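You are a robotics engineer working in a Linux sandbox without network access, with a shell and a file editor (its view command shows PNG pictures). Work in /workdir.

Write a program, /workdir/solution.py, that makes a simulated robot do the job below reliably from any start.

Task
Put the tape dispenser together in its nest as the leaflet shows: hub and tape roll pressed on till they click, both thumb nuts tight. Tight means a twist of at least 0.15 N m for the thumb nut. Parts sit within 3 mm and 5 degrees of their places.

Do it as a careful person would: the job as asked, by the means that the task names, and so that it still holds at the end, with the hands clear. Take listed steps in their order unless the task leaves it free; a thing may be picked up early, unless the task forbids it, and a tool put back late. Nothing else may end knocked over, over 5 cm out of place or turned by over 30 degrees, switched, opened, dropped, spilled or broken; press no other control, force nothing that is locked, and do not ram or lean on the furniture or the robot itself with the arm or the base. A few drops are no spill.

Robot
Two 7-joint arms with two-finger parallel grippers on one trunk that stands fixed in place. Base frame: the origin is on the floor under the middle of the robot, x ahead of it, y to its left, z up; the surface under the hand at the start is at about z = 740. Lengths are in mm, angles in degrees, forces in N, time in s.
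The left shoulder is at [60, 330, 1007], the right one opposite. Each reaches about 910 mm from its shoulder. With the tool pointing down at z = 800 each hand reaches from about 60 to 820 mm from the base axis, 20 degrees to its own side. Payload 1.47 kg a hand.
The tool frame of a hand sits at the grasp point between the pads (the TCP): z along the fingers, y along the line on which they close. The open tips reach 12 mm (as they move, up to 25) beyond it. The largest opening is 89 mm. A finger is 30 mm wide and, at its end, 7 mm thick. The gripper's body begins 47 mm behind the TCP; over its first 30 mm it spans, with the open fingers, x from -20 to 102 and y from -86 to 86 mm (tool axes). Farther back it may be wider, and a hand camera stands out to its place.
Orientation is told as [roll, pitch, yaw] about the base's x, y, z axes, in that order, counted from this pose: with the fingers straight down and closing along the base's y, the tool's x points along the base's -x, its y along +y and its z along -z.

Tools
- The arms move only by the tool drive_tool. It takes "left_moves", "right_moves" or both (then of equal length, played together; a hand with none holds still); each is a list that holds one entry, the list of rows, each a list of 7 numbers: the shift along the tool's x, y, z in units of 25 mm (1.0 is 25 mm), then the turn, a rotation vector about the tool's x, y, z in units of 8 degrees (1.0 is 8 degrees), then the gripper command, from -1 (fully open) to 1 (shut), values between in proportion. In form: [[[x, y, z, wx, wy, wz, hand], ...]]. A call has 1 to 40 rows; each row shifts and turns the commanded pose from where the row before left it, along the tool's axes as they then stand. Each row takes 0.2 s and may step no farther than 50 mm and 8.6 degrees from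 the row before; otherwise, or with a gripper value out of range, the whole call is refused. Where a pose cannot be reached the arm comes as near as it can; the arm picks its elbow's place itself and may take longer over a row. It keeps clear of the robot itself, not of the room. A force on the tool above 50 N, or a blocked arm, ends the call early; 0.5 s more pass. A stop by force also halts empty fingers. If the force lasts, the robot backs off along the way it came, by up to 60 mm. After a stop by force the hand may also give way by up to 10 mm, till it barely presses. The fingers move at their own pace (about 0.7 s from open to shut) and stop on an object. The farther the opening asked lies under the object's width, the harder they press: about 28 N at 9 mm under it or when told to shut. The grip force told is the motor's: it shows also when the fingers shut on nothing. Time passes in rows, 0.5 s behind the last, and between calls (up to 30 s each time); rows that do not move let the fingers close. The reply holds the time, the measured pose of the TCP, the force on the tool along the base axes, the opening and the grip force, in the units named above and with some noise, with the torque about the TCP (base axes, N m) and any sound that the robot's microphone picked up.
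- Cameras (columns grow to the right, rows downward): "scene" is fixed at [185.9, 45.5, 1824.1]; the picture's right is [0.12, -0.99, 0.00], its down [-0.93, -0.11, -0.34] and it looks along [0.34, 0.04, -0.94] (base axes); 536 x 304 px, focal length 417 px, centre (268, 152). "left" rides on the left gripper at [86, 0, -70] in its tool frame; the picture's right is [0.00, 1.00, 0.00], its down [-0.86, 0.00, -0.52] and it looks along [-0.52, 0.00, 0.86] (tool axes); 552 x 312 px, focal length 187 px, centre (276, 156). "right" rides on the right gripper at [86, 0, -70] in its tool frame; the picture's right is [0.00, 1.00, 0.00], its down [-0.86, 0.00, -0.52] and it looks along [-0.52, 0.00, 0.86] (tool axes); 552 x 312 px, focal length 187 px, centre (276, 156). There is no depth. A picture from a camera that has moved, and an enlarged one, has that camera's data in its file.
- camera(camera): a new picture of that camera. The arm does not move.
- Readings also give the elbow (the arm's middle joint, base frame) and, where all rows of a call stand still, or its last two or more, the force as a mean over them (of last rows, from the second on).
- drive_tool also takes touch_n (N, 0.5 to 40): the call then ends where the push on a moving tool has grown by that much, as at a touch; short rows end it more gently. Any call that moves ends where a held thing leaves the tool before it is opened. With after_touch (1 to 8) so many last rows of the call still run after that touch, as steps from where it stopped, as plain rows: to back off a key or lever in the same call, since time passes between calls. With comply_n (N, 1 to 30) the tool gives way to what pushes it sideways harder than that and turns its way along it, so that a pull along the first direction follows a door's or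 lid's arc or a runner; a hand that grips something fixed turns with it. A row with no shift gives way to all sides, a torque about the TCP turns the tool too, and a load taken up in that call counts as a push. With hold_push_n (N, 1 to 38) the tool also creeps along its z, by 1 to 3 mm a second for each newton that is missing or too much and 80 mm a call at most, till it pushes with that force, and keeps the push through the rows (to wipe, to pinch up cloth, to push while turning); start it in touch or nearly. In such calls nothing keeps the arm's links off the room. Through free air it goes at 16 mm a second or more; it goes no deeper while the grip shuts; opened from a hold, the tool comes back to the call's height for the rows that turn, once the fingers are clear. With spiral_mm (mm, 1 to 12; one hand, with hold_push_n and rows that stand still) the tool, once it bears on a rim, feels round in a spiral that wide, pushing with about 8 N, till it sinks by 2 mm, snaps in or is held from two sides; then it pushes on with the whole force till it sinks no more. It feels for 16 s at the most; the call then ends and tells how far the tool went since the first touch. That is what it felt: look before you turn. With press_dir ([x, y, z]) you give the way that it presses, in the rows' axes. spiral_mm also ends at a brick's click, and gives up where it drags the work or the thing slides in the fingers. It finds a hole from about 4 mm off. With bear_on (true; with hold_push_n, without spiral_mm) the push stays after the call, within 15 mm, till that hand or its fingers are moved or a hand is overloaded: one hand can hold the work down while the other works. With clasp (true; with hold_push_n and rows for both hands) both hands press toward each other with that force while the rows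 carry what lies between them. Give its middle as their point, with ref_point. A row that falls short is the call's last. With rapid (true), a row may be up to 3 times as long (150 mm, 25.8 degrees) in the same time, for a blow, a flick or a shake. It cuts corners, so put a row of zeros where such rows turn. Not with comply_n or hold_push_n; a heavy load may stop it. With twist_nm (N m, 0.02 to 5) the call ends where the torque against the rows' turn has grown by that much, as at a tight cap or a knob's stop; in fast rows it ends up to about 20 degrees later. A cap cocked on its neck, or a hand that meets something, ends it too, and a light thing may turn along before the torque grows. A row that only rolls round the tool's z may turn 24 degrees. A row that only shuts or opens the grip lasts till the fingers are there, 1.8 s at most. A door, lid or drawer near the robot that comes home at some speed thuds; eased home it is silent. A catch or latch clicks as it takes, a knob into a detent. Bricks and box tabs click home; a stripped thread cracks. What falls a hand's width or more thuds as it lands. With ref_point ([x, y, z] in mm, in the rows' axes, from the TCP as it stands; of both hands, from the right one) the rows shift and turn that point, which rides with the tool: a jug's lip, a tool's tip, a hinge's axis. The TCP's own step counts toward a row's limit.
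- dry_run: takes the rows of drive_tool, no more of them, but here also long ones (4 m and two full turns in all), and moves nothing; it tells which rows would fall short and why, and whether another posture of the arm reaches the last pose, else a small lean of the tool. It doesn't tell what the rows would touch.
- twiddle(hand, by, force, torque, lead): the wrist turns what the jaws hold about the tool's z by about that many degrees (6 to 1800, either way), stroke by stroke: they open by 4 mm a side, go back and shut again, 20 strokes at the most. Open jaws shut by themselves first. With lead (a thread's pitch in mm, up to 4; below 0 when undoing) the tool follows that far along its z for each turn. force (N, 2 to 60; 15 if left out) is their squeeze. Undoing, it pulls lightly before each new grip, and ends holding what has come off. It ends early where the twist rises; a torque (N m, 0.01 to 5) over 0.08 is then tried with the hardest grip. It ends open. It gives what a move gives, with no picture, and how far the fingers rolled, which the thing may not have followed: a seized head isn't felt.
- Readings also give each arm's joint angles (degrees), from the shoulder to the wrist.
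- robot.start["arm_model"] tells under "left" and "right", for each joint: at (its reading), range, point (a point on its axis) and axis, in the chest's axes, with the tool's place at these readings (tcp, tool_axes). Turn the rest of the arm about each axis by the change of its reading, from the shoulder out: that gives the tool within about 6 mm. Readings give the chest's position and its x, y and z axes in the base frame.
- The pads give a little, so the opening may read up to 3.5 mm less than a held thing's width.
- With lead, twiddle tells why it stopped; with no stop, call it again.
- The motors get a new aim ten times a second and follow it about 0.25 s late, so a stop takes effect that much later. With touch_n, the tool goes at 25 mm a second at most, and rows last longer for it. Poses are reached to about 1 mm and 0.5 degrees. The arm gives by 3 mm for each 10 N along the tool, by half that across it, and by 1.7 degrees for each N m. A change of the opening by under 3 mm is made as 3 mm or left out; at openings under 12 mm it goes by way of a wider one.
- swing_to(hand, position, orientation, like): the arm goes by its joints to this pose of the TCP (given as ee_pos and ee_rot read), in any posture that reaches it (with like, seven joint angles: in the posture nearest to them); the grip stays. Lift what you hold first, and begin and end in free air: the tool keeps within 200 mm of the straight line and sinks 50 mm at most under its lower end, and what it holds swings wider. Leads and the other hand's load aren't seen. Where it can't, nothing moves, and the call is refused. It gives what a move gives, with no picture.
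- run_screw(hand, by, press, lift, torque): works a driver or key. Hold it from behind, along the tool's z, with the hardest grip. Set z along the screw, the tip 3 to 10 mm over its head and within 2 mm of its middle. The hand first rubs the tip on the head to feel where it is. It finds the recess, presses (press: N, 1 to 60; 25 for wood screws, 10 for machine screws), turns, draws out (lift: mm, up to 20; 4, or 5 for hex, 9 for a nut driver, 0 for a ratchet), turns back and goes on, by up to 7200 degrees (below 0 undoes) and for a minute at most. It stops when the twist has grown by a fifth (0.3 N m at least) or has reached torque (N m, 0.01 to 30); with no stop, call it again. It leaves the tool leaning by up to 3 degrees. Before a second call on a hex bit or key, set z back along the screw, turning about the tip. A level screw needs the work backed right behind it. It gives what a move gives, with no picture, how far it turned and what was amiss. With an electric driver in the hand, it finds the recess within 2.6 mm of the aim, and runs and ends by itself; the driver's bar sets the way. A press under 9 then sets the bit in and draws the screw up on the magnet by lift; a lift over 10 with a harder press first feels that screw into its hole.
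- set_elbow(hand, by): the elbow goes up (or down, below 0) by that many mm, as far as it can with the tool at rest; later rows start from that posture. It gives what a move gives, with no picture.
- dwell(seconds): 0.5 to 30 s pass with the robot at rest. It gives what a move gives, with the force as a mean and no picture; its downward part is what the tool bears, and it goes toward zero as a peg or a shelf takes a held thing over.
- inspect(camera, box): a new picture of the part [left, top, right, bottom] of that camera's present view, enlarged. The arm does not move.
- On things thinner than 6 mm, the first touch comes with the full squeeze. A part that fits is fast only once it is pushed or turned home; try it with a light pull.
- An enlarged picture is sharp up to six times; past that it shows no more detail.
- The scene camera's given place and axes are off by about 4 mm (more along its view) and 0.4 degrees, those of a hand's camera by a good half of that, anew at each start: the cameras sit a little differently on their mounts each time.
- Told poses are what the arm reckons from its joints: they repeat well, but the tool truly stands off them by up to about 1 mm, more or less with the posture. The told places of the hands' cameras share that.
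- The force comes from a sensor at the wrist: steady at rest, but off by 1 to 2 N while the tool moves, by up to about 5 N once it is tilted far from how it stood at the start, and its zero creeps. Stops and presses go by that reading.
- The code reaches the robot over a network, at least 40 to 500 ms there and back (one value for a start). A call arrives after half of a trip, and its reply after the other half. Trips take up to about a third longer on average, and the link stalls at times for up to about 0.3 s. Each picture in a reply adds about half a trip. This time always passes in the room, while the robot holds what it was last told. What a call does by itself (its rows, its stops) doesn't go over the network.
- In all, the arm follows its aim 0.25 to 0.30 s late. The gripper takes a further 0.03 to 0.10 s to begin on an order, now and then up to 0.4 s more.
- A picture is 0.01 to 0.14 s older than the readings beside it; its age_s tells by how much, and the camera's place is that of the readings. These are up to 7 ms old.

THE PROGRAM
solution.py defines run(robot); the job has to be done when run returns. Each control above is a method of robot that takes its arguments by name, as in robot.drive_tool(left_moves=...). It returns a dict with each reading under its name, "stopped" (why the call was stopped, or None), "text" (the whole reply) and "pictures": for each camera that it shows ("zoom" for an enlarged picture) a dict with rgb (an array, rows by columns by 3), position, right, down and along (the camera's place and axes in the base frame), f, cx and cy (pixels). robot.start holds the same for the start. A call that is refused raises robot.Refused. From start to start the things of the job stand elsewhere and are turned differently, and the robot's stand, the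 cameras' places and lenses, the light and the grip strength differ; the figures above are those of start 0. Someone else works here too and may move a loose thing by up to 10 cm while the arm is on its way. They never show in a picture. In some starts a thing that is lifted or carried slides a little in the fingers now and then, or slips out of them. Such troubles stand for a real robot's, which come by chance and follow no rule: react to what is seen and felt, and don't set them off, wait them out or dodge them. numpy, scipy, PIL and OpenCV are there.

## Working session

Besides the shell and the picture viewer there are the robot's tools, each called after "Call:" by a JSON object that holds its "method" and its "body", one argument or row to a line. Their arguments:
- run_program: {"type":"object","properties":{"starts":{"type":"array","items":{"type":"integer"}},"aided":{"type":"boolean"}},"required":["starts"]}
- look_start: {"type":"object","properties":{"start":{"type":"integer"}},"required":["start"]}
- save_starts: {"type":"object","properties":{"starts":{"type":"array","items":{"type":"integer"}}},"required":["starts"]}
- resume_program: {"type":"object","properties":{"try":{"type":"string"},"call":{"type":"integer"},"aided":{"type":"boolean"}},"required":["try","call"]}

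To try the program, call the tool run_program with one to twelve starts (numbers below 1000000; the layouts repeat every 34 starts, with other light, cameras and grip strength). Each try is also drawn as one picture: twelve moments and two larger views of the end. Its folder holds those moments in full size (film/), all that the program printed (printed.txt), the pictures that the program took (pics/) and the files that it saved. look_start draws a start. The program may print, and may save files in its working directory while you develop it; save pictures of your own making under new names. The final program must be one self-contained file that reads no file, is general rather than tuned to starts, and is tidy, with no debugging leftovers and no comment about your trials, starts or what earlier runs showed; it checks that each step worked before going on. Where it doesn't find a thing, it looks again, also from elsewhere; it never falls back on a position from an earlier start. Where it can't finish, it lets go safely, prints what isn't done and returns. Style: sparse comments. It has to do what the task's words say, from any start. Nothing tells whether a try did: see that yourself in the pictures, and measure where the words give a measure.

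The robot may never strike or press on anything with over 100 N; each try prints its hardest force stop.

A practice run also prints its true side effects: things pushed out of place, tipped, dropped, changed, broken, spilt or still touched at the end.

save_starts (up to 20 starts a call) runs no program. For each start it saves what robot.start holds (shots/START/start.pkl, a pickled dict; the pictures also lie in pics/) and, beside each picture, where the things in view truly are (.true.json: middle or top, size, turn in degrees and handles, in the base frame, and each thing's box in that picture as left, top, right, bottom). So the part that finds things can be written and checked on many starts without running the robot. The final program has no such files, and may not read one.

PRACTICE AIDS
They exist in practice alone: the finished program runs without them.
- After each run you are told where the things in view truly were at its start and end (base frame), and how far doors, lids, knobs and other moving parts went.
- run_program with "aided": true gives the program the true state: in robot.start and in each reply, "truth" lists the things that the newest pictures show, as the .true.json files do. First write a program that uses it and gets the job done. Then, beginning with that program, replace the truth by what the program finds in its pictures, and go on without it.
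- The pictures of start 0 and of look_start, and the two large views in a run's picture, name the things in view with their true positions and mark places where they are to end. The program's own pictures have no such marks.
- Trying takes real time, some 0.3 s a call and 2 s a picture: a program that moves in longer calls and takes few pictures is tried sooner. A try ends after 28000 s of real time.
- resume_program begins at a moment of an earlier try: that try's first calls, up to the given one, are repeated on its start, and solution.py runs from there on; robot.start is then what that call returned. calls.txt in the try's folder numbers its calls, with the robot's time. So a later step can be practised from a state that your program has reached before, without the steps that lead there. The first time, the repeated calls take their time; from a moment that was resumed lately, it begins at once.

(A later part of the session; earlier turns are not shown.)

```bash
cd /workdir; cat src/d_arm.py; cat dev/head_y.py dev/head_z.py dev/head_w.py; cat dev/mkres.py
```

```text
# ---------------------------------------------------------------- arms

OPEN = 89.0
FINGERS_DOWN = np.diag([-1.0, 1.0, -1.0])


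class Trouble(Exception):
    """A step did not go as it should, and may be tried again."""


class Lost(Exception):
    """The job can't go on."""


def tip_reach(gap):
    """How far the fingertips stand beyond the TCP; they swing on 55 mm links."""
    return np.sqrt(55 ** 2 - (35.5 - (OPEN - gap) / 2) ** 2) - 30


def hand_boxes(gap):
    """The hand as boxes (x0, x1, y0, y1, z0, z1) in the tool frame, the fingers first."""
    tip, y = tip_reach(gap), gap / 2
    finger = [(-15, 15, y, y + 7.5, tip - 20, tip), (-15, 15, y, y + 12, tip - 45, tip - 20),
              (-19, 19, y, y + 32, -70, tip - 45)]
    mirrored = [(x0, x1, -y1, -y0, z0, z1) for x0, x1, y0, y1, z0, z1 in finger]
    knuckle = 53 + 0.4 * gap
    return np.array(finger + mirrored + [(-25, 25, -52, 52, -80, -47), (-12, 12, -knuckle, knuckle, -72, tip - 54),
                                         (30, 104, -17, 17, -125, -65), (-53, 45, -56, 56, -300, -77)], float)


def clearance(T, gap, points):
    """The least distance from the hand at pose T to any of the points."""
    P = apply(inv(T), points)
    boxes = hand_boxes(gap)
    outside = np.maximum(np.maximum(boxes[:, None, ::2] - P, P - boxes[:, None, 1::2]), 0)
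    return np.sqrt((outside ** 2).sum(2).min(initial=1e6)) if lowest(T, gap) > TABLE_Z + 0.5 else 0.0


def lowest(T, gap):
    """The height of the hand's lowest point."""
    boxes = hand_boxes(gap)
    return T[2, 3] + np.minimum(boxes[:, ::2] * T[2, :3], boxes[:, 1::2] * T[2, :3]).sum(1).min()


def pointing_down(p, yaw, tilt=0.0):
    """A tool pose with the camera toward `yaw`; `tilt` swings the fingers toward the camera's side."""
    return pose(p, turn((0, 0, yaw + 180)) @ FINGERS_DOWN @ turn((0, tilt, 0)))


def tilt_of(T):
    return 180 - lean(T)


def straightened(T):
    """The nearest tool pose with the fingers straight down."""
    return pose(T[:3, 3], turn(unit(np.cross(UP, T[:3, 2])) * tilt_of(T)) @ T[:3, :3])


class Arm:
    def __init__(self, robot, side):
        self.robot, self.side, self.sign = robot, side, 1 if side == "left" else -1
        self.model = {key: np.array(robot.start["arm_model"][side][key], float)
                      for key in ("at", "point", "axis", "tcp", "tool_axes")}
        self.chest = pose(robot.start["chest position"], np.array(robot.start["chest axes"], float).T)
        self.shoulder = apply(self.chest, self.model["point"][0])
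        self.heard, self.load, self.held, self.balked = "", None, None, []
        self.read(robot.start)
        self.aim, self.asked_gap = self.tool, OPEN
        picture = robot.start["pictures"][side]
        self.eye = inv(self.tool) @ camera_pose(picture)
        self.f, self.picture_size = picture["f"], np.array(picture["rgb"].shape[1::-1])
        self.white, self.mount = white_point(picture), np.zeros(6)
        self.home = pointing_down((380, 450 * self.sign, TABLE_Z + 300), 0)

    def read(self, reply):
        def own(name):
            return np.array(reply[f"{self.side}_{name}"], float)
        R = Rotation.from_euler("xyz", own("ee_rot"), degrees=True).as_matrix() @ FINGERS_DOWN
        self.tool, self.gap, self.joints = pose(own("ee_pos"), R), float(own("finger_gap")), own("joint angles")
        self.force, self.stopped = own("contact_force"), reply.get("stopped")
        self.heard += str(reply.get("heard") or "")

    def outward(self, T):
        away = T[:3, 3] - self.shoulder
        return unit(away - T[:3, 2] * (away @ T[:3, 2]))

    def roll(self, T):
        """The last joint's angle at pose T, counter-clockwise from above."""
        return heading(self.outward(T) @ T[:3, :3])

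    def reaches(self, T):
        """Whether the arm takes pose T with its elbow and wrist well bent, clear of the other arm."""
        wrist = T[:3, 3] - 247 * T[:3, 2] - 76 * self.outward(T) - self.shoulder
        span, out = np.linalg.norm(wrist), np.hypot(*wrist[:2])
        if span > 640 or out < 150 or abs(self.roll(T)) > 150 or T[1, 3] * self.sign < -200:
            return False
        slope = np.arctan2(wrist[2], out) - np.arccos((351 ** 2 + span ** 2 - 298 ** 2) / (702 * span)) - 0.22
        pointing = np.arctan2(T[2, 2], T[:2, 2] @ wrist[:2] / out)
        return np.degrees(slope - pointing) > 8

    def posture(self, T):
        """Joint angles for pose T with the elbow straight up."""
        def miss(x):
            tool = pose(self.model["tcp"], self.model["tool_axes"].T)
            changes = np.insert(x, 2, 0) - self.model["at"]
            for point, axis, change in reversed(list(zip(self.model["point"], self.model["axis"], changes))):
                tool = pose(point, turn(axis * change)) @ pose(-point) @ tool
            off = inv(T) @ self.chest @ tool
            return np.r_[off[:3, 3], 5 * turn_vector(off[:3, :3])]
        way = self.model["axis"][0][2]
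        guess = [way * heading(T[:3, 3] - self.shoulder), 20, 100, 0, 60, -way * self.roll(T)]
        return np.insert(least_squares(miss, guess).x, 2, 0)

    def swing(self, T):
        angles = Rotation.from_matrix(T[:3, :3] @ FINGERS_DOWN).as_euler("xyz", degrees=True)
        self.read(self.robot.swing_to(hand=self.side, position=T[:3, 3].tolist(), orientation=angles.tolist(),
                                      like=self.posture(T).tolist()))
        self.aim = self.tool if self.stopped else T

    def play(self, poses, **options):
        """Drives through the poses, one a row. Tells whether they all ran."""
        for first in range(0, len(poses), 40):
            rows = []
            for T in poses[first:first + 40]:
                step, self.aim = inv(self.aim) @ T, T
                rows.append(np.r_[step[:3, 3] / 25, turn_vector(step[:3, :3]) / 8, 1 - 2 * self.asked_gap / OPEN])
            self.read(self.robot.drive_tool(**{f"{self.side}_moves": [np.array(rows).tolist()]}, **options))
            if self.stopped:
                self.aim = self.tool
                return False
        return True

    def line(self, A, B, stride=48.0):
        """Poses from A to B that start and end gently and turn the way the wrist can."""
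        yaw = self.roll(B) - self.roll(A) + heading(B[:3, 3] - self.shoulder) - heading(A[:3, 3] - self.shoulder)
        yaw += turn_vector(turn(-yaw * UP) @ B[:3, :3] @ A[:3, :3].T)[2]
        rest, shift = turn_vector(turn(-yaw * UP) @ B[:3, :3] @ A[:3, :3].T), B[:3, 3] - A[:3, 3]
        length = max(np.linalg.norm(shift) / stride, np.linalg.norm(yaw * UP + rest) / 8.4)
        paces = [0.25]
        while sum(paces) < length:
            paces.insert(len(paces) // 2, 0.55 if len(paces) < 3 else 1.0)
        return [pose(A[:3, 3] + t * shift, turn(t * yaw * UP) @ turn(t * rest) @ A[:3, :3])
                for t in np.cumsum(paces) / sum(paces)]

    def move(self, *goals, stride=48.0, **options):
        poses = [T for A, B in zip((self.aim,) + goals, goals) for T in self.line(A, B, stride)]
        if not self.play(poses + poses[-1:], **options):
            raise Trouble(f"the {self.side} arm was stopped: {self.stopped}")
        if np.linalg.norm(self.tool[:3, 3] - self.aim[:3, 3]) > 8:
            self.aim = self.tool
            raise Trouble(f"the {self.side} arm fell short")

    def lower(self, T):
        """Goes down among the things, slowly enough to stop at a touch."""
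        self.move(T, touch_n=10)

    def settle(self, T):
        """Comes down to T in steps, each of which takes out what the one before missed by."""
        offset = np.zeros(3)
        for go, rise in ((self.lower, 9), (self.move, 6), (self.move, 3), (self.move, 0)):
            go(pose(offset + rise * UP) @ T)
            miss = (T[:3, 3] - self.tool[:3, 3]) * (1, 1, 0)
            offset += 0.7 * miss
        note("settled", miss, offset)

    def feel(self, shift, force=4.0, stride=4.0):
        """Shifts the tool till it touches something. Tells whether it got all the way."""
        return self.play(self.line(self.aim, pose(shift) @ self.aim, stride), touch_n=force)

    def spiral(self):
        """Presses down lightly and feels round till the load sinks in."""
        self.play([self.aim] * 10, hold_push_n=8, spiral_mm=4, press_dir=(-self.tool[2, :3]).tolist())
        self.aim = self.tool

    def withdraw(self, shift):
        """Backs out of a contact; the command may have run ahead of the tool there."""
        goal = pose(shift) @ self.tool
        for _ in range(3):
            self.play(self.line(self.aim, goal, 12) + [goal] * 2)
            if np.linalg.norm(self.tool[:3, 3] - goal[:3, 3]) < 1.5:
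                break
            self.aim = self.tool

    def press(self, done):
        """Presses down ever harder till `done`, steering against the way the arm bends under the load."""
        start, outward = self.aim, self.outward(self.tool)
        for force in (8, 14, 20, 25, 30, 34, 38, 40, 42):
            more = force - self.force[2]
            shift = 0.2 * self.force * (1, 1, 0) - more * (0.27 * outward + 0.7 * UP * (force > 38))
            T = pose(self.aim[:3, 3] + shift, turn(0.06 * more * np.cross(UP, outward)) @ self.aim[:3, :3])
            push = {"hold_push_n": force, "bear_on": True} if force <= 38 else {}
            if not self.play(self.line(self.aim, T, 1.2) + [T] * 2, **push) or done():
                break
        self.play(self.line(self.aim, raised(start, 0.85 * max(self.force[2], 0)), 6))
        self.aim = start

    def jaws(self, gap):
        self.asked_gap = float(np.clip(gap, 0, OPEN))
        self.play([self.aim])

    def look(self, at=None, covers=()):
        """A view from the hand's camera, enlarged on the points `at` if given."""
        if at is None:
            reply, name = self.robot.camera(camera=self.side), self.side
        else:
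            Q, size = apply(inv(self.tool @ self.eye @ small_move(self.mount)), at), self.picture_size
            pixels = np.clip(Q[:, :2] / np.maximum(Q[:, 2:], 1) * self.f + size / 2, 0, size)
            half = size / 2 * np.clip(((np.ptp(pixels, axis=0) + 20) / size).max(), 1 / 6, 1)
            middle = np.clip((pixels.min(0) + pixels.max(0)) / 2, half, size - half)
            window = np.round(np.r_[middle - half, middle + half]).astype(int).tolist()
            reply, name = self.robot.inspect(camera=self.side, box=window), "zoom"
        picture = reply["pictures"][name]
        self.tool = camera_pose(picture) @ inv(self.eye)
        fingers = Shape(*[(z0, z1 + 1, box(x0 - 1, x1 + 1, y0 - 0.5, y1 + 2))
                          for x0, x1, y0, y1, z0, z1 in hand_boxes(self.gap)[:7]])
        return View(picture, self.white, self.mount, [(self.tool, fingers), *covers])
    job.leaflet = apply(flat_pose(815, 20, 740, 0), LEAFLET)
    A, B = job.parts[-2:]
    st = {'s': 0}
    def truth():
        arm, first = st['arm'], st['first']
        t = robot.camera(camera=arm.side)['truth']
        n = min((x for x in t if x['name'] == 'thumb nut'), key=lambda x: np.hypot(*(x['centre'][:2] - first[:2, 3])))
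        st['s'] += (st.get('y', n['yaw']) - n['yaw'] + 150) % 360 - 150; st['y'] = n['yaw']
        return '%d%s' % (st['s'], str([(x['tilt'], int(x['centre'][2]) - 800) for x in t if x['name'] == 'side plate']).replace(' ', '')[1:-1])
    def at(arm, nut, yaw, s=0, up=0):
        job.let_go(arm)
        T = pointing_down(apply(nut.pose, (4 + up + tip_reach(27)) * UP), yaw)
        job.travel(arm, job.aloft(T)); arm.asked_gap = 29; arm.settle(raised(T, 16)); arm.feel(-16 * UP)
        st.clear(); st.update(s=s, arm=arm, first=T); truth()
    def turn_by(n, step):
        arm, first = st['arm'], st['first']
        arm.jaws(0); o = []
        for i in range(n):
            arm.play([arm.aim @ flat_pose(0, 0, a / 360, a) for a in steps(0, step, 4 if abs(step) < 30 else 20)[1:]])
            tq = robot.dwell(seconds=0.5)[arm.side + '_wrist_torque'][2]
            o.append('%s:%d' % (truth(), round(100 * tq)))
        arm.jaws(27); arm.play([first @ flat_pose(0, 0, 0, a) for a in steps(n * step, 0, 22)]); print(*o)
    def plate_truth(a):
        return ' '.join('%s%d/%d' % (x['name'][0], x['tilt'], x['centre'][2] - 780) for x in robot.camera(camera=a.side)['truth'] if x['name'] in ('side plate', 'dispenser frame'))
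    def rib(moves):
        for arm in job.arms: job.let_go(arm)
        plate = job.plate
        plan = job.plan(plate, plate.pose, [plate.pose])
        a = plan.arm; grasp = plate.pose @ plan.hold
        job.travel(a, job.aloft(grasp)); a.asked_gap = 22; a.settle(raised(grasp, 16)); a.feel(-16 * UP); f0 = a.force; a.jaws(0)
        F = plate.pose @ flat_pose(*RIB_MIDDLE, 0, RIB_HEADING); G = a.aim
        for m in moves:
            T = F @ pose(m[:3], turn(m[3:] or (0, 0, 0))) @ inv(F) @ G
            a.play(a.line(a.aim, T, 2) + [T] * 2)
            print(m, np.round((a.force - f0) @ F[:3, :3], 1), plate_truth(a), end='; ')
        a.move(G); job.let_go(a, 8); print()
    def bear_by(push, angle=24, torque=0.3):
        arm, first = st['arm'], st['first']
        f0 = arm.force; arm.bear(push); before = truth(); arm.jaws(0); G = arm.aim; c = pose(first[:3, 3] + tip_reach(27) * first[:3, 2])
        free = arm.play([c @ flat_pose(0, 0, -a / 360, -a) @ inv(c) @ G for a in steps(0, angle, 2)], twist_nm=torque)
        tq = [l for l in _LOG if 'twist_nm' in l][-1].split('] [')[3].split(']')[0].split(',')[2]
        print('%s>%s%s %s %.0fN' % (before, truth(), '' if free else '!', tq, (arm.force - f0)[2]), end=' | ')
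        arm.jaws(27); arm.play(arm.line(arm.aim, first)); arm.aim = raised(arm.aim, 0.5 * (arm.tool - arm.aim)[2, 3])
    def push_by(push, n, step, torque=0.3):
        arm, first = st['arm'], st['first']
        f0 = arm.force; arm.jaws(0)
        for _ in range(3): arm.steer(push + f0[2] - arm.force[2], 0.4)
        print('[%s %.0fN dz %.1f]' % (truth(), (arm.force - f0)[2], arm.tool[2, 3] - first[2, 3]), end=' ')
        for i in range(n):
            free = arm.play([arm.aim @ flat_pose(0, 0, a / 360, a) for a in steps(0, step, 3)], twist_nm=torque)
            tq = [l for l in _LOG if 'twist_nm' in l][-1].split('] [')[3].split(']')[0].split(',')[2]
            print('%s%s %s %.0fN' % (truth(), '' if free else '!', tq, (arm.force - f0)[2]), end=' | ')
        print('dz %.1f' % (arm.tool[2, 3] - first[2, 3]))
        arm.steer(f0[2] - arm.force[2], 0.55); arm.jaws(27); arm.play(arm.line(arm.aim, first)); arm.aim = raised(arm.aim, 0.5 * (arm.tool - arm.aim)[2, 3])
    HP = np.vstack([list(product(steps(x0, x1, 12), steps(y0, y1, 12), steps(z0, z1, 12))) for x0, x1, y0, y1, z0, z1 in hand_boxes(0)])
    def finger_pose(p, yaw, lean_dir, tilt):
        R = turn(tilt * np.cross(UP, turn(lean_dir * UP)[:, 0])) @ pointing_down((0, 0, 0), yaw)[:3, :3]
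        c = np.array([(x, y, tip_reach(0)) for x in (-15, 15) for y in (-7, 7)]) @ R.T
        return pose(p - c[c[:, 2] < c[:, 2].min() + 0.1].mean(0), R)
    def hold(L, force, f0=np.zeros(3), side=np.zeros(3)):
        for _ in range(8):
            miss = force * UP + side - (L.force - f0)
            T = pose(-np.clip(0.22 * miss, -2, 2)) @ L.aim
            L.play(L.line(L.aim, T, 1) + [T] * 2)
        print('hold', np.round(L.force - f0, 1), np.round(L.tool[:3, 3], 1), truth())
    def side_cam(arm, target, h, d):
        eye = np.array(target) - d * np.array([np.cos(np.radians(h)), np.sin(np.radians(h)), 0])
        T = pointing_down(eye, h + 180, -38) @ pose(-arm.eye[:3, 3])
        arm.move(job.aloft(T)); arm.lower(T)
    L, R = job.arms
    def loose(t, x, y, yaw=0): t.pose = flat_pose(x, y, 740, yaw); t.fitted = False
    def put(t):
        for _ in range(3):
            if not t.fitted: job.bring(t)
    def run_down(arm, nut, yaw, to=1990, stroke=140):
        job.let_go(arm)
        T = pointing_down(apply(nut.pose, (4 + tip_reach(27)) * UP), yaw)
        job.travel(arm, job.aloft(T)); arm.asked_gap = 29; arm.settle(raised(T, 20)); arm.feel(-14 * UP)
        st.clear(); st.update(s=0, arm=arm, first=T); truth()
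        for _ in range(to // stroke + 3):
            if st["s"] >= to - 5: break
            a = min(stroke, to - st['s']); f0 = arm.force
            arm.jaws(0); arm.play([arm.aim @ flat_pose(0, 0, b / 360, b) for b in steps(0, a, 23)]); truth()
            T = st['first'] = pose(0.1 * np.clip(arm.force - f0, -3, 3) * (1, 1, 0)) @ T
            arm.jaws(27); arm.play([raised(T, max(6 - st['s'] / 360, 0)) @ flat_pose(0, 0, 0, b) for b in steps(a, 0, 22)])
            arm.aim = raised(arm.aim, 0.5 * (arm.tool - arm.aim)[2, 3])
    def two_hands(first, b, tilt=-56):
        g = GRIPS[PLATE][0]
        low = 15 * np.sin(np.radians(tilt))
        T = job.plate.pose @ raised(pointing_down(g.point, g.along + 180, tilt) @ pose((low, 0, -tip_reach(12))), abs(low) - low ** 2 / 15)
        job.travel(R, job.aloft(T)); R.asked_gap = 22; R.settle(raised(T, 16)); R.feel(-16 * UP); f0 = R.force; R.jaws(0)
        first = pointing_down(first[:3, 3], -20); side = pose((25, -12, 0))
        L.move(pointing_down((520, 400, 1060), -20), pointing_down((700, 280, 1000), -40), side @ raised(first, 120), side @ raised(first, 35))
        L.asked_gap = 29; L.settle(raised(first, 16)); L.feel(-16 * UP)
        st.clear(); st.update(s=b, arm=L, first=first); print(truth())
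        return f0
    def _steer(self, more, give, **push):
        outward = self.outward(self.tool)
        shift = 0.2 * self.force * (1, 1, 0) - more * (0.27 * outward + give * UP)
        T = pose(self.aim[:3, 3] + shift, turn(0.06 * more * np.cross(UP, outward)) @ self.aim[:3, :3])
        return self.play(self.line(self.aim, T, 1.2) + [T] * 2, **push)
    def _bear(self, force):
        force += self.force[2]
        if not self.feel(-8 * UP, 3, 1.5):
            for _ in range(2): self.steer(force - self.force[2], 0.55)
    Arm.steer, Arm.bear = _steer, _bear
    def poke(arm, p, yaw, force):
        job.let_go(arm)
        T = pointing_down(apply(job.frame.pose, p) + tip_reach(0) * UP, yaw)
        arm.move(job.aloft(T)); arm.jaws(0); arm.settle(raised(T, 10)); arm.feel(-14 * UP, 2, 1.5)
        arm.play([arm.aim] * 5, hold_push_n=force, bear_on=True)
        print('poke', arm.force, round(arm.tool[2, 3] - T[2, 3], 1), plate_truth(arm), end=' -> ')
        arm.withdraw(30 * UP); arm.jaws(OPEN); print(plate_truth(arm))
    def press_at(p, yaw=90, tilt=62):
        T = finger_pose(apply(job.frame.pose, p), yaw, yaw, tilt)
        room = min(clearance(st['first'] @ flat_pose(0, 0, 0, a), 27, apply(raised(T, h), HP)) for a in (0, 10, 20) for h in (0, 5))
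        print('at', p, 'room %.0f' % room, end=' ')
        if room < 2: print(); return None
        back = pose(60 * turn(yaw * UP)[:, 0] + 14 * UP) @ T
        if L.asked_gap: L.jaws(0); L.move(job.aloft(L.aim), raised(pose((0, 80, 0)) @ back, 100))
        L.move(back); L.move(raised(T, 6)); L.move(raised(T, 4)); f0 = L.force
        print(L.feel(-10 * UP, 3, 1.5), np.round(L.tool[:3, 3] - T[:3, 3], 1))
        return f0, T, back
    def leave(c): L.withdraw(8 * UP); L.move(c[2])
    def probe(seq):
        arm, first = st['arm'], st['first']
        arm.jaws(0); o = []
        for step in seq:
            arm.play([arm.aim @ flat_pose(0, 0, a / 360, a) for a in steps(0, step, 4)[1:]])
            dyn = float([l for l in _LOG if '_moves' in l][-1].split('] [')[3].split(']')[0].split(',')[2])
            tq = robot.dwell(seconds=0.5)[arm.side + '_wrist_torque'][2]
            o.append('%s:%d/%d' % (truth(), round(100 * dyn), round(100 * tq)))
        arm.jaws(27); arm.play([first @ flat_pose(0, 0, 0, a) for a in steps(sum(seq) + 0.01, 0, 22)]); print(*o)
"""usage: mkres.py RUN body.py : appends a resume harness (everything fitted) to solution.py"""
from show import *
import base64,zlib,subprocess
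run=sys.argv[1]; s=pickle.load(open('/workdir/shots/0/start.pkl','rb'))
log=open(f'/workdir/runs/{run}/log.txt').read()
import re
mounts={m[1]:[float(x) for x in m[2].split()] for m in re.finditer(r'# calibrated (\w+) \[(.*?)\]',log)}
m=re.search(r'# calibrated left.*<(\S+) (\S+) .* (\S+)>',log); nest=[float(x) for x in m.groups()]
subprocess.run('/workdir/build.sh')
open('/workdir/solution.py','a').write(f'''
def _run(robot):
    robot.start=dict(robot.start); robot.start["arm_model"]={s['arm_model']!r}
    robot.start["pictures"]={{side:robot.camera(camera=side)["pictures"][side] for side in ("left","right")}}
    job=Job(robot)
    for arm in job.arms: arm.mount[:]={mounts!r}[arm.side]
    job.nest.pose=flat_pose({nest[0]},{nest[1]},740,{nest[2]}); job.nest.fitted=True
    for t in job.parts: t.pose=job.seat(t); t.fitted=True
'''+open(sys.argv[2]).read())
```

```bash
cd /workdir; cat dev/body_swap.py; for r in runs/0{4[3-9],5,6,7,8,9}* runs/10* runs/11[0-1]* runs/113* runs/114*; do [ -f $r/printed.txt ] && echo "$(basename $r) $(wc -l < $r/calls.txt) $(tail -n 2 $r/solution.py | tr -d '\n' | tr -s ' ' | cut -c1-150)"; done | sort -u
```

```text
    a, b = job.parts[-2:]
    for t, p in zip((b, a), ((599, -257), (748, -317.6))):
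        t.pose, t.fitted = flat_pose(*p, 740, 0), False
    job.things[1].pose = flat_pose(708.6, -126.5, 740, 90)
    job.leaflet = apply(flat_pose(815, 20, 740, 0), LEAFLET)
    play = Arm.play
    st = {}
    def play2(self, poses, **k):
        r = play(self, poses, **k)
        if 'twist_nm' in k:
            t = robot.camera(camera=self.side).get('truth') or []
            n = min((x for x in t if x['name'] == 'thumb nut'), key=lambda x: np.hypot(*(x['centre'][:2] - self.tool[:2, 3])))
            pl = [(x['centre'][2], x['tilt'], x['foot_top_z']) for x in t if x['name'] == 'side plate']
            note('TRUE', n['yaw'], (st.get('y', 0) - n['yaw'] + 90) % 360 - 90, n['centre'][2], n['foot_top_z'], pl); st['y'] = n['yaw']
        return r
    Arm.play = play2
    for t in (b, a):
        job.persist(job.install, t)
    job.park()
043_start180 566  r=go('.30',[0]+[2]*15,1,twist_nm=0.30); back(r) for i in range(10): r=go('u',[-2],1)
044_start180 672  r=go('.30',[0]+[2]*15,1,twist_nm=0.30); back(r) for i in range(10): r=go('u',[-2],1)
045_start180 655  d=robot.dwell(seconds=2); print('dwell',d['right_wrist_torque'],d.get('heard')) back(r)
046_start180 631  go([0],OP); go([K]*8,OP); go([0],1) print('undo',' '.join(o))
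047_start180 835  go([0],OP); go([K]*8,OP); go([0],1) print('undo',' '.join(o))
048_start180 727  job.persist(job.install, t) job.park()
049_start180 703  print(' '.join(o), r[side+'_contact_force']); back(r) go([0],OP); print(truth())
050_start180 716  except Trouble as t: print(t) Image.fromarray(np.vstack([np.hstack(ims[i:i + 2]) for i in range(0, len(ims) - 1, 2)])).save('side.png')
051_start180 285  except Trouble as t: print(t) Image.fromarray(np.vstack([np.hstack(ims[i:i + 2]) for i in range(0, len(ims) - 1, 2)])).save('side.png')
052_start180 678  ims.append(arm.look(np.array([s], float)).picture['rgb']) except Trouble as t: print(t)
053_start180 693  for s in (2, 10, 30): robot.dwell(seconds=s); print(s, tilt())
054_start180 279  for z0, z1 in ((880, 1005), (745, 890)): arm.look(np.array([(815 + 0.48 * (z - 740), y, z) for y in (y0, y1) for z in (z0, z1)]))
055_start180 488  print(' '.join(o), r[side+'_contact_force']); back(r) go([0],OP); print(truth())
056_start180 454  stroke('pre',plain(12),2); stroke('6',plain(6),6); stroke('24',plain(24),6) go([0],OP); print(truth())
057_start180 434  stroke('24',plain(24),10) go([0],OP); print(truth())
058_start180 446  r=rows(plain(3),1); t=truth(); go([0],OP); go([-15]*8,OP); shot(); go([0],1); print(t, r[side+'_wrist_torque'], r[side+'_contact_force'], r.get('hear
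059_start180 513  r=rows(plain(3),1); t=truth(); go([0],OP); go([-15]*8,OP); shot(); go([0],1); print(t, r[side+'_wrist_torque'][2], r.get('heard') or '',end=' | ') go
060_start180 564  print(*o) go([0],OP); print(truth())
061_start174 348  THREAD = 7 st.clear(); job.persist(job.install, t); print('yaw1', st['y'])
061_start176 389  THREAD = 7 st.clear(); job.persist(job.install, t); print('yaw1', st['y'])
061_start178 348  THREAD = 7 st.clear(); job.persist(job.install, t); print('yaw1', st['y'])
061_start180 347  THREAD = 7 st.clear(); job.persist(job.install, t); print('yaw1', st['y'])
062_start174 805  except Lost as e: print(e)SWAP = lambda robot: int(robot.start["left_ee_pos"][0]) % 2
062_start175 911  except Lost as e: print(e)SWAP = lambda robot: int(robot.start["left_ee_pos"][0]) % 2
062_start176 668  except Lost as e: print(e)SWAP = lambda robot: int(robot.start["left_ee_pos"][0]) % 2
062_start177 779  except Lost as e: print(e)SWAP = lambda robot: int(robot.start["left_ee_pos"][0]) % 2
062_start178 1079  except Lost as e: print(e)SWAP = lambda robot: int(robot.start["left_ee_pos"][0]) % 2
062_start179 694  except Lost as e: print(e)SWAP = lambda robot: int(robot.start["left_ee_pos"][0]) % 2
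063_start175 928  stroke('A',plain(2,56),8) go([0],OP); print(truth())
064_start180 451  arm.jaws(29); arm.move(raised(first, 30)); arm.settle(raised(first, 12)); arm.feel(-12 * UP) turn_by(8, 8)
065_start180 529  arm.jaws(29); arm.move(raised(first, 30)); arm.settle(raised(first, 12)); arm.feel(-12 * UP) turn_by(12, 8); turn_by(12, 8); turn_by(5,-8)
066_start180 627  turn_by(4, 6) bear(10); bear(16); bear(22)
067_start180 762  turn_by(2, 5) for f in (12, 12, 16, 16, 16, 16, 16, 16): bear(f)
068_start180 575  r = robot.twiddle(hand=arm.side, by=200, force=60, torque=(0.2, 0.3, 0.5, 0.5, 0.5)[i], lead=1) print(truth(), r['t'], r[arm.side + '_ee_pos'], [l fo
069_start180 733  job.persist(job.install, job.cover) job.park()
070_start180 773  job.persist(job.install, job.cover) job.park()
071_start180 903  first = first @ flat_pose(0, 0, 0, -20); arm.move(first) fine(12, 2, 8); fine(12, 2, 8); fine(12, 2, 8)
072_start180 685  spin(job.arms[1], B, 4, -120, 0, -60) st['nut'] = A; job.persist(job.install, A)
073_start180 639  lift(3) turn_by(8, 6)
074_start180 723  at(job.arms[1], A, -25) turn_by(6, 6); turn_by(6, 6); turn_by(10, -3); turn_by(8, 6)
075_start180 1034  rib([(0, 2, 0), (0, 3, 0), (0, -2, 0), (0, -3, 0), (2, 0, 0), (3, 0, 0), (-2, 0, 0), (-3, 0, 0), (0, 0, 0, 0, 0, 3), (0, 0, 0, 0, 0, -3), (0, 0, 0.5,
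076_start180 1103  st.update(s=2381, arm=R, first=R.tool.copy()); R.asked_gap = 27; truth() turn_by(10, -6); turn_by(10, -6)
077_start180 460  rib([(0, 0, 0), (0, 0, 0, -2, 0, 0), (0, 0, -1, -3, 0, 0), (0, 0, 0, -5, 0, 0), (0, 0, 1, -5, 0, 0)]) at(R, B, -20, st['s']); turn_by(6, 6)
078_start180 473  for k in range(7): bear_by(6) print(); turn_by(6, 6)
079_start180 612  turn_by(1, 110) push_by(12, 6, 12); turn_by(6, 6)
080_start180 707  L.move(raised(T, 10), back) turn_by(6, 6); turn_by(8, -3)
081_start180 751  st.update(s=2275, arm=R, first=R.tool.copy()); truth() for _ in range(10): turn_by(2, 20)
082_start180 843  st['first'] = first; R.move(first) for _ in range(2): turn_by(8, 5)
083_start180 654  hold(L, 25) for _ in range(7): turn_by(2, 20)
084_start180 663  for _ in range(2): hold(L, 15, side=np.array([3.3, -7.3, 0])) for _ in range(7): turn_by(2, 20)
085_start180 769  for _ in range(6): turn_by(2, 20) back()
086_start180 470  turn_by(1, -90); snap(); turn_by(1, 90); snap() for _ in range(10): turn_by(1, 30); snap()
087_start180 708  if k == 0: at(R, B, -20, b); turn_by(1, 35)
088_start180 656  hold(R, -1.5, f0) for _ in range(5): turn_by(3, 10)
089_start180 706  turn_by(1, 2090 - st['s']); turn_by(6, 12); turn_by(5, 12) turn_by(1, -110); turn_by(1, 1990 - st['s']); s = st['s']
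090_start180 479  snap(); turn_by(1, 130); turn_by(1, 130); snap(); turn_by(1, -70); snap(); turn_by(1, -70); snap() for _ in range(5): turn_by(3, 9); snap()
091_start180 402  put(B); run_down(R, B, 65) turn_by(1, 120); turn_by(6, 10); turn_by(6, 10)
092_start180 571  hold(R, -1.5, f0) for _ in range(16): turn_by(2, 15)
093_start180 670  go(*m); turn_by(3, 6) go(0, 0, -1, 0, 0, 0); turn_by(5, -3)
094_start180 579  except Trouble as e: print(h, e) L.move(job.aloft(L.aim))
095_start180 420  except Trouble as e: print(h, e) L.move(job.aloft(L.aim))
096_start180 707  snap() L.move(raised(L.aim, 12)); print(truth()); snap()
097_start180 495  hold(L, 7, f0) for _ in range(10): turn_by(2, 12)
098_start180 444  run_down(R, A, 45, 1980); snap() turn_by(1, 90); snap(); turn_by(4, 10); snap(); turn_by(4, 8); snap(); turn_by(6, 6); turn_by(3, 6); snap()
099_start180 38466  run_down(R, A, 45, 1980); snap() turn_by(1, 90); snap(); turn_by(4, 10); snap(); turn_by(4, 8); snap(); turn_by(6, 6); turn_by(3, 6); snap()
100_start179 750  left = [thing.kind.name for thing in job.parts if not thing.done] print(f"Not done: {', '.join(left)}." if left else "The dispenser is assembled.")
101_start180 574  run_down(R, A, 18, 1980, 58); snap() turn_by(1, 45); turn_by(1, 45); snap(); turn_by(4, 10); snap(); turn_by(4, 8); snap(); turn_by(6, 6); turn_by(3,
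102_start180 652  for _ in range(6): bear_by(8, 16) turn_by(4, 6); turn_by(3, -3)
103_start180 556  if k: turn_by(3, -8); turn_by(3, -8) turn_by(3, 10 if k == 0 else 8); turn_by(3, 8)
104_start180 640  if k: turn_by(1, -12) turn_by(*((2, 6) if k else (3, 12)))
105_start180 644  st['first'] = first @ flat_pose(0, 0, 0, 56); R.move(st['first']); turn_by(4, -14) st['first'] = first; R.move(first); turn_by(7, 8)
106_start180 530  for f in forces: hold(L, f, c[0]); probe((6, 6, -12)) leave(c)
107_start180 838  hold(L, f, c[0]); probe((12, 12)); probe((8, 8, 8)); probe((8, 8, 8)); probe((-4, -20)); probe((-24,)); probe((-24,)) leave(c)
108_start180 733  leave(c) probe((4, 4, 4)); probe((-3, -3, -3, -3))
109_start180 673  hold(L, 20, c[0]); probe((3, 3, 3)); leave(c) probe((4, 4, 4)); probe((-3, -3, -3, -3, -3, -3))
110_start180 784  L.withdraw(8 * UP); L.move(pose((0, 60, 6)) @ L.aim); print(truth()) probe((4, 4, 4)); probe((4, 4, 4)); probe((10, 10)); probe((-2, -2, -2, -2, -2, 
111_start180 811  leave(c) probe((4, 4, 4)); probe((-2, -2, -2, -2, -2, -2))
113_start180 624  job.let_go(R) watch(14); watch(4, 20)
114_start180 826  print([x['foot_top_z'] for x in robot.camera(camera='right')['truth'] if x['name'] in ('side plate', 'dispenser frame')]) at(R, A, -45, 2171); probe(
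```

```bash
cd /workdir; diff /tmp/src_100/d_arm.py src/d_arm.py; awk '/def tighten/,/def cover_angle/' /tmp/src_100/e_job.py
```

```text
186,199d185
<     def steer(self, more, give, **push):
<         """Pushes down by `more` newtons, at `give` mm for each, steering against the way the arm bends."""
<         outward = self.outward(self.tool)
<         shift = 0.2 * self.force * (1, 1, 0) - more * (0.27 * outward + give * UP)
<         T = pose(self.aim[:3, 3] + shift, turn(0.06 * more * np.cross(UP, outward)) @ self.aim[:3, :3])
<         return self.play(self.line(self.aim, T, 1.2) + [T] * 2, **push)
< 
<     def bear(self, force):
<         """Brings the fingertips down on what lies close under them, with a light force."""
<         force += self.force[2]
<         if not self.feel(-8 * UP, 3, 1.5):
<             for _ in range(2):
<                 self.steer(force - self.force[2], 0.55)
< 
201,202c187,188
<         """Presses down ever harder till `done`."""
<         start = self.aim
---
>         """Presses down ever harder till `done`, steering against the way the arm bends under the load."""
>         start, outward = self.aim, self.outward(self.tool)
203a190,192
>             more = force - self.force[2]
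>             shift = 0.2 * self.force * (1, 1, 0) - more * (0.27 * outward + 0.7 * UP * (force > 38))
>             T = pose(self.aim[:3, 3] + shift, turn(0.06 * more * np.cross(UP, outward)) @ self.aim[:3, :3])
205c194
<             if not self.steer(force - self.force[2], 0 if push else 0.7, **push) or done():
---
>             if not self.play(self.line(self.aim, T, 1.2) + [T] * 2, **push) or done():
    def tighten(self, nut):
        """Runs the nut down in strokes that keep the fingers clear of the plate's rib, till it is tight."""
        if nut.turned:
            self.persist(self.reseat, self.plate)
            self.rise(nut)
        grip = GRIPS[NUT][0]
        gap = grip.width + grip.play
        arcs = [(arm, [T for _, T in run]) for arm, rated in self.stances(nut, apply(nut.pose, 4 * UP), gap, 3)
                for free, run in groupby(rated, lambda r: bool(r[0])) if free]
        arm, arc_poses = max(arcs, key=lambda a: min(len(a[1]), 49) - abs(a[0].roll(a[1][len(a[1]) // 2])) / 100
                             - np.linalg.norm(a[1][0] - a[0].aim) / 200)
        middle, stroke = arc_poses[len(arc_poses) // 2], min(3 * (len(arc_poses) - 1), 144)
        self.travel(arm, self.aloft(middle))
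        first = middle @ flat_pose(0, 0, 0, -stroke / 2)

        def thread_left():
            return max(THREAD - nut.turned / 360, 0)

        def twist(angle, step, torque, push=0):
            """One stroke. Tells whether it met that torque."""
            nonlocal first
            unloaded = arm.force
            if push:
                arm.bear(push)
                note("bear", arm.tool[:3, 3] - first[:3, 3], arm.force - unloaded)
            arm.jaws(0)
            free = arm.play([arm.aim @ flat_pose(0, 0, a / 360, a) for a in steps(0, angle, step)], twist_nm=torque)
            angle = turn_vector(first[:3, :3].T @ arm.tool[:3, :3])[2]
            nut.turned += angle
            note("stroke", nut.turned, angle, free, arm.force - unloaded, arm.gap, arm.heard)
            if abs(arm.gap - grip.width) > 3 or not (free or "torque" in arm.stopped):
                raise Trouble("the thumb nut has jumped")
            if free and not push:
                first = pose(0.1 * np.clip(arm.force - unloaded, -3, 3) * (1, 1, 0)) @ first
            arm.jaws(gap)
            arm.play([raised(first, thread_left()) @ flat_pose(0, 0, 0, a) for a in steps(angle, 0, 22)])
            arm.aim = raised(arm.aim, 0.5 * (arm.tool - arm.aim)[2, 3])
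            return not free

        arm.asked_gap = gap + 2
        arm.settle(raised(first, 20))
        if not arm.feel((thread_left() - 20) * UP):
            raise Trouble("the fingers met something at the thumb nut")
        limit, stiff = max(nut.turned + 180, (THREAD + 0.5) * 360), False
        while nut.turned < limit and not stiff:
            stiff = twist(stroke, 23 if thread_left() > 1 else 6, 0.12) and twist(30, 2, TIGHT)
        if stiff and nut is self.parts[-1]:
            # This nut draws the plate askew and jams on it, unless a fingertip holds the plate level.
            first = min((pointing_down(first[:3, 3], heading(nut.pose[:, 0]) + yaw) for yaw in (82, -98)),
                        key=lambda T: abs(arm.roll(T)))
            arm.move(first)
            stalls = []
            while len(stalls) < 20 and stalls[-3:] != [True] * 3:
                stalls.append(twist(24, 2, 0.3, 9))
        for _ in range(2 * stiff):
            twist(40, 2, 0.5)
        tight = stiff and twist(30, 2, TIGHT)
        self.let_go(arm)
        if not (tight and self.seated() and (self.rise(nut) < 2 or thread_left() < 0.5)):
            raise Trouble("the thumb nut does not get tight")

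    def cover_angle(self, cover, arm):
```

```bash
cd /workdir; for r in 068_start180 067_start180 076_start180 078_start180 114_start180 057_start180; do echo "== $r"; awk '/^def _run/{f=1} f' runs/$r/solution.py | tail -n 9 | cut -c1-220; echo '--'; cut -c1-700 runs/$r/printed.txt | tail -n 14; done
```

```text
== 068_start180
            arm.play([arm.aim @ flat_pose(0, 0, a / 360, a) for a in steps(0, step, 4 if abs(step) < 30 else 20)[1:]])
            tq = robot.dwell(seconds=0.5)[arm.side + '_wrist_torque'][2]
            o.append('%s:%d' % (truth(), round(100 * tq)))
        arm.jaws(27); arm.play([first @ flat_pose(0, 0, 0, a) for a in steps(n * step, 0, 22)]); print(*o)
    arm.asked_gap = 27; truth()
    first = raised(first, 3); arm.move(first @ flat_pose(0,0,0,60))
    for i in range(5):
        r = robot.twiddle(hand=arm.side, by=200, force=60, torque=(0.2, 0.3, 0.5, 0.5, 0.5)[i], lead=1)
        print(truth(), r['t'], r[arm.side + '_ee_pos'], [l for l in r['text'].splitlines() if not l.startswith(('left', 'right', 't:', 'chest', 'truth', 'stops so far'))])
--
165(3,15) 827.7 [631.1, 57.9, 841.3] ['fingers rolled: 151.0', 'strokes: 3', 'stopped: the twist at the wrist rose to the torque asked for']
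181(4,15) 840.4 [631.0, 57.1, 840.8] ['fingers rolled: 10.0', 'strokes: 2', 'stopped: the twist at the wrist rose to the torque asked for']
220(4,15) 860.8 [631.0, 58.1, 840.9] ['fingers rolled: 200.0', 'strokes: 2']
232(5,15) 880.2 [631.3, 57.5, 840.5] ['fingers rolled: 200.0', 'strokes: 2']
240(5,15) 908.6 [630.9, 57.7, 840.3] ['fingers rolled: 200.0', 'strokes: 3']
== 067_start180
        arm.play([arm.aim] * 6, hold_push_n=force, bear_on=True); print('push', (arm.tool - T)[:3, 3].round(1), arm.force, truth(), end=' ')
        arm.asked_gap = 0
        arm.play([arm.aim] * 4 + [arm.aim @ flat_pose(0, 0, 0, a) for a in steps(0, by, 2)], hold_push_n=force, twist_nm=0.8)
        print('turn', (arm.tool - T)[:3, 3].round(1), arm.force, arm.gap, bool(arm.stopped), truth(), end=' ')
        arm.jaws(28); arm.play([arm.aim] * 3)
        arm.aim = arm.tool; arm.withdraw(T[:3, 3] - arm.tool[:3, 3]); arm.play(arm.line(arm.aim, first) + [first])
        arm.aim = arm.tool; arm.play(arm.line(arm.aim, first) + [first])
        turn_by(2, 5)
    for f in (12, 12, 16, 16, 16, 16, 16, 16): bear(f)
--
120(2,15):-4
140(3,15):2 160(3,15):5 171(4,15):7 186(4,15):7
push [ 1.2  1.3 -5.2] [-2.9 -1.  12.2] 186(2,15) turn [ 1.6  0.2 -4.1] [-2.5 -1.7 12. ] 22.9 False 211(1,16) 211(4,15):12 212(4,15):11
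push [ 1.2  2.  -5.2] [-4.  -1.7 11.3] 212(1,15) turn [ 1.8  0.8 -4. ] [-3.3 -2.3 11.5] 23.1 False 236(1,16) 236(5,15):13 238(5,15):14
push [ 1.1  2.1 -5.3] [-4.2 -1.3 15. ] 237(1,15) turn [ 2.4  1.5 -4.1] [-3.2 -1.5 16. ] 23.1 False 260(1,16) 261(5,15):19 262(5,15):19
push [ 1.3  3.  -5.2] [-4.8 -1.1 15.6] 261(1,16) turn [ 1.8  2.2 -3.9] [-4.3 -2.1 15.6] 22.9 False 283(1,16) 285(5,15):22 285(5,15):1
push [ 1.4  2.5 -5.7] [-4.7 -1.1 15.4] 285(1,16) turn [ 2.2  1.7 -4.2] [-4.  -2.4 16.6] 22.4 False 306(1,16) 297(5,15):20 297(5,15):24
push [ 1.4  2.2 -5.6] [-3.8 -1.2 15.2] 296(1,16) turn [ 2.3  1.5 -4.1] [-3.  -2.1 14.9] 23.1 False 320(1,16) 319(4,15):37 319(4,15):30
push [ 1.2  2.7 -5.8] [-4.7 -0.9 15.1] 319(2,15) turn [ 2.3  1.6 -4.3] [-4.3 -2.5 15.6] 22.9 False 341(1,16) 340(4,15):24 340(5,15):19
push [ 0.9  3.  -6. ] [-5.2 -0.4 15.2] 340(2,15) turn [ 2.2  2.6 -4.2] [-4.4 -1.1 16.2] 23.1 False 358(2,17) 342(5,15):26 342(5,15):20
== 076_start180
        F = plate.pose @ flat_pose(*RIB_MIDDLE, 0, RIB_HEADING); G = a.aim
        for m in moves:
            T = F @ pose(m[:3], turn(m[3:] or (0, 0, 0))) @ inv(F) @ G
            a.play(a.line(a.aim, T, 2) + [T] * 2)
            print(m, np.round((a.force - f0) @ F[:3, :3], 1), plate_truth(a), end='; ')
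        a.move(G); job.let_go(a, 8); print()
    R = job.arms[1]
    st.update(s=2381, arm=R, first=R.tool.copy()); R.asked_gap = 27; truth()
    turn_by(10, -6); turn_by(10, -6)
--
2379(5,15):-22 2379(5,16):-19 2379(5,16):-12 2379(5,16):-16 2378(5,16):-28 2378(5,16):-24 2378(5,16):-21 2378(5,16):-17 2378(5,15):-12 2377(5,15):-26
2377(5,16):-27 2377(5,16):-21 2376(5,16):-16 2377(5,16):-13 2376(5,16):-23 2376(5,16):-24 2376(5,16):-23 2376(5,16):-15 2376(5,15):-6 2375(5,15):-14
== 078_start180
        tq = [l for l in _LOG if 'twist_nm' in l][-1].split('] [')[3].split(']')[0].split(',')[2]
        print('%s>%s%s %s %.0fN' % (before, truth(), '' if free else '!', tq, (arm.force - f0)[2]), end=' | ')
        arm.jaws(27); arm.play(arm.line(arm.aim, first)); arm.aim = raised(arm.aim, 0.5 * (arm.tool - arm.aim)[2, 3])
    R = job.arms[1]
    first = min((pointing_down(R.tool[:3, 3], -90 + yaw) for yaw in (82, -98)), key=lambda T: abs(R.roll(T)))
    R.asked_gap = 27; R.move(first)
    st.update(s=2134, arm=R, first=first); truth()
    for k in range(7): bear_by(6)
    print(); turn_by(6, 6)
--
2134(1,16)>2158(1,16) 0.07 5N | 2157(1,16)>2181(1,16) 0.0 5N | 2180(2,16)>2205(1,16) 0.09 6N | 2204(3,16)>2228(2,17) 0.06 5N | 2228(3,16)>2252(2,16) 0.07 4N | 2252(2,16)>2275(3,17) 0.05 5N | 2275(2,16)>2297(3,16) 0.07 4N | 
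2303(4,17):17 2305(4,17):23 2305(4,17):13 2306(4,17):13 2306(4,17):8 2306(4,17):14
== 114_start180
    first = pointing_down(R.tool[:3, 3] + 2.5 * UP, -8); R.move(first)
    y = next(x['yaw'] for x in robot.camera(camera='right')['truth'] if 'nut' in x['name'] and x['centre'][0] > 600)
    st.update(s=1900 + (-122 - y - 1900) % 360, arm=R, first=first); print(truth())
    for _ in range(3): bear_by(9, 24)
    print()
    for _ in range(7):
        bear_by(9, 28); probe((6, 6, -8, -4, -4))
    print([x['foot_top_z'] for x in robot.camera(camera='right')['truth'] if x['name'] in ('side plate', 'dispenser frame')])
    at(R, A, -45, 2171); probe((6, 6, 6, 6)); probe((-3, -3, -3, -3))
--
2154(3,15)
2154(2,15)>2177(2,15) 0.06 7N | 2177(2,15)>2201(2,15) 0.06 7N | 2201(2,15)>2226(2,15) 0.07 8N | 
2225(2,15)>2253(2,15) 0.02 8N | 2245(7,20):-4/-5 2251(7,20):6/5 2244(7,21):-23/-21 2241(8,21):-24/-21 2237(8,21):-28/-23
2238(3,18)>2266(4,17) 0.18 5N | 2260(7,20):3/2 2266(7,20):11/9 2259(7,20):-20/-18 2254(7,21):-22/-19 2250(7,21):-18/-15
2248(3,18)>2267(4,17) 0.16 7N | 2263(4,18):4/4 2269(4,17):4/0 2261(5,18):6/5 2257(4,18):-4/-3 2253(4,18):-3/-1
2251(3,18)>2270(2,17) 0.13 6N | 2266(7,20):-19/-18 2270(6,20):1/-1 2263(7,20):-24/-21 2259(7,21):-22/-21 2255(7,21):-23/-20
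2255(3,18)>2271(4,18) 0.09 7N | 2275(4,18):7/5 2281(4,18):0/1 2273(4,18):5/3 2269(4,18):-9/-6 2265(4,18):-13/-8
2266(3,18)>2293(4,17) 0.12 7N | 2289(4,18):-1/-3 2295(4,17):3/0 2287(4,18):-7/0 2283(4,18):-2/-1 2279(4,18):-4/-3
2278(3,18)>2297(2,17) 0.15 6N | 2289(6,20):6/5 2295(6,20):15/12 2287(6,20):-9/-7 2283(6,20):-11/-9 2279(6,20):-14/-8
[[751.0, 835.0], [808.0, 828.0]]
2171(4,18):1/0 2171(4,18):1/1 2171(4,18):0/0 2171(4,18):0/-1
2170(4,18):1/1 2170(4,18):2/2 2170(4,18):1/1 2170(4,18):0/0
== 057_start180
--
[(0,88),(1,16)]0 grip 27.7 109.0 [631.5  57.7 841.8]
24 [(0,89),(2,16)]121:-3 [(0,88),(4,17)]241:-1 312:27 315:24 [(0,89),(4,17)]318:23 [(0,88),(4,17)]321:7 324:15 326:16 [(0,89),(4,17)]328:15 [(0,88),(4,18)]330:20
329
```

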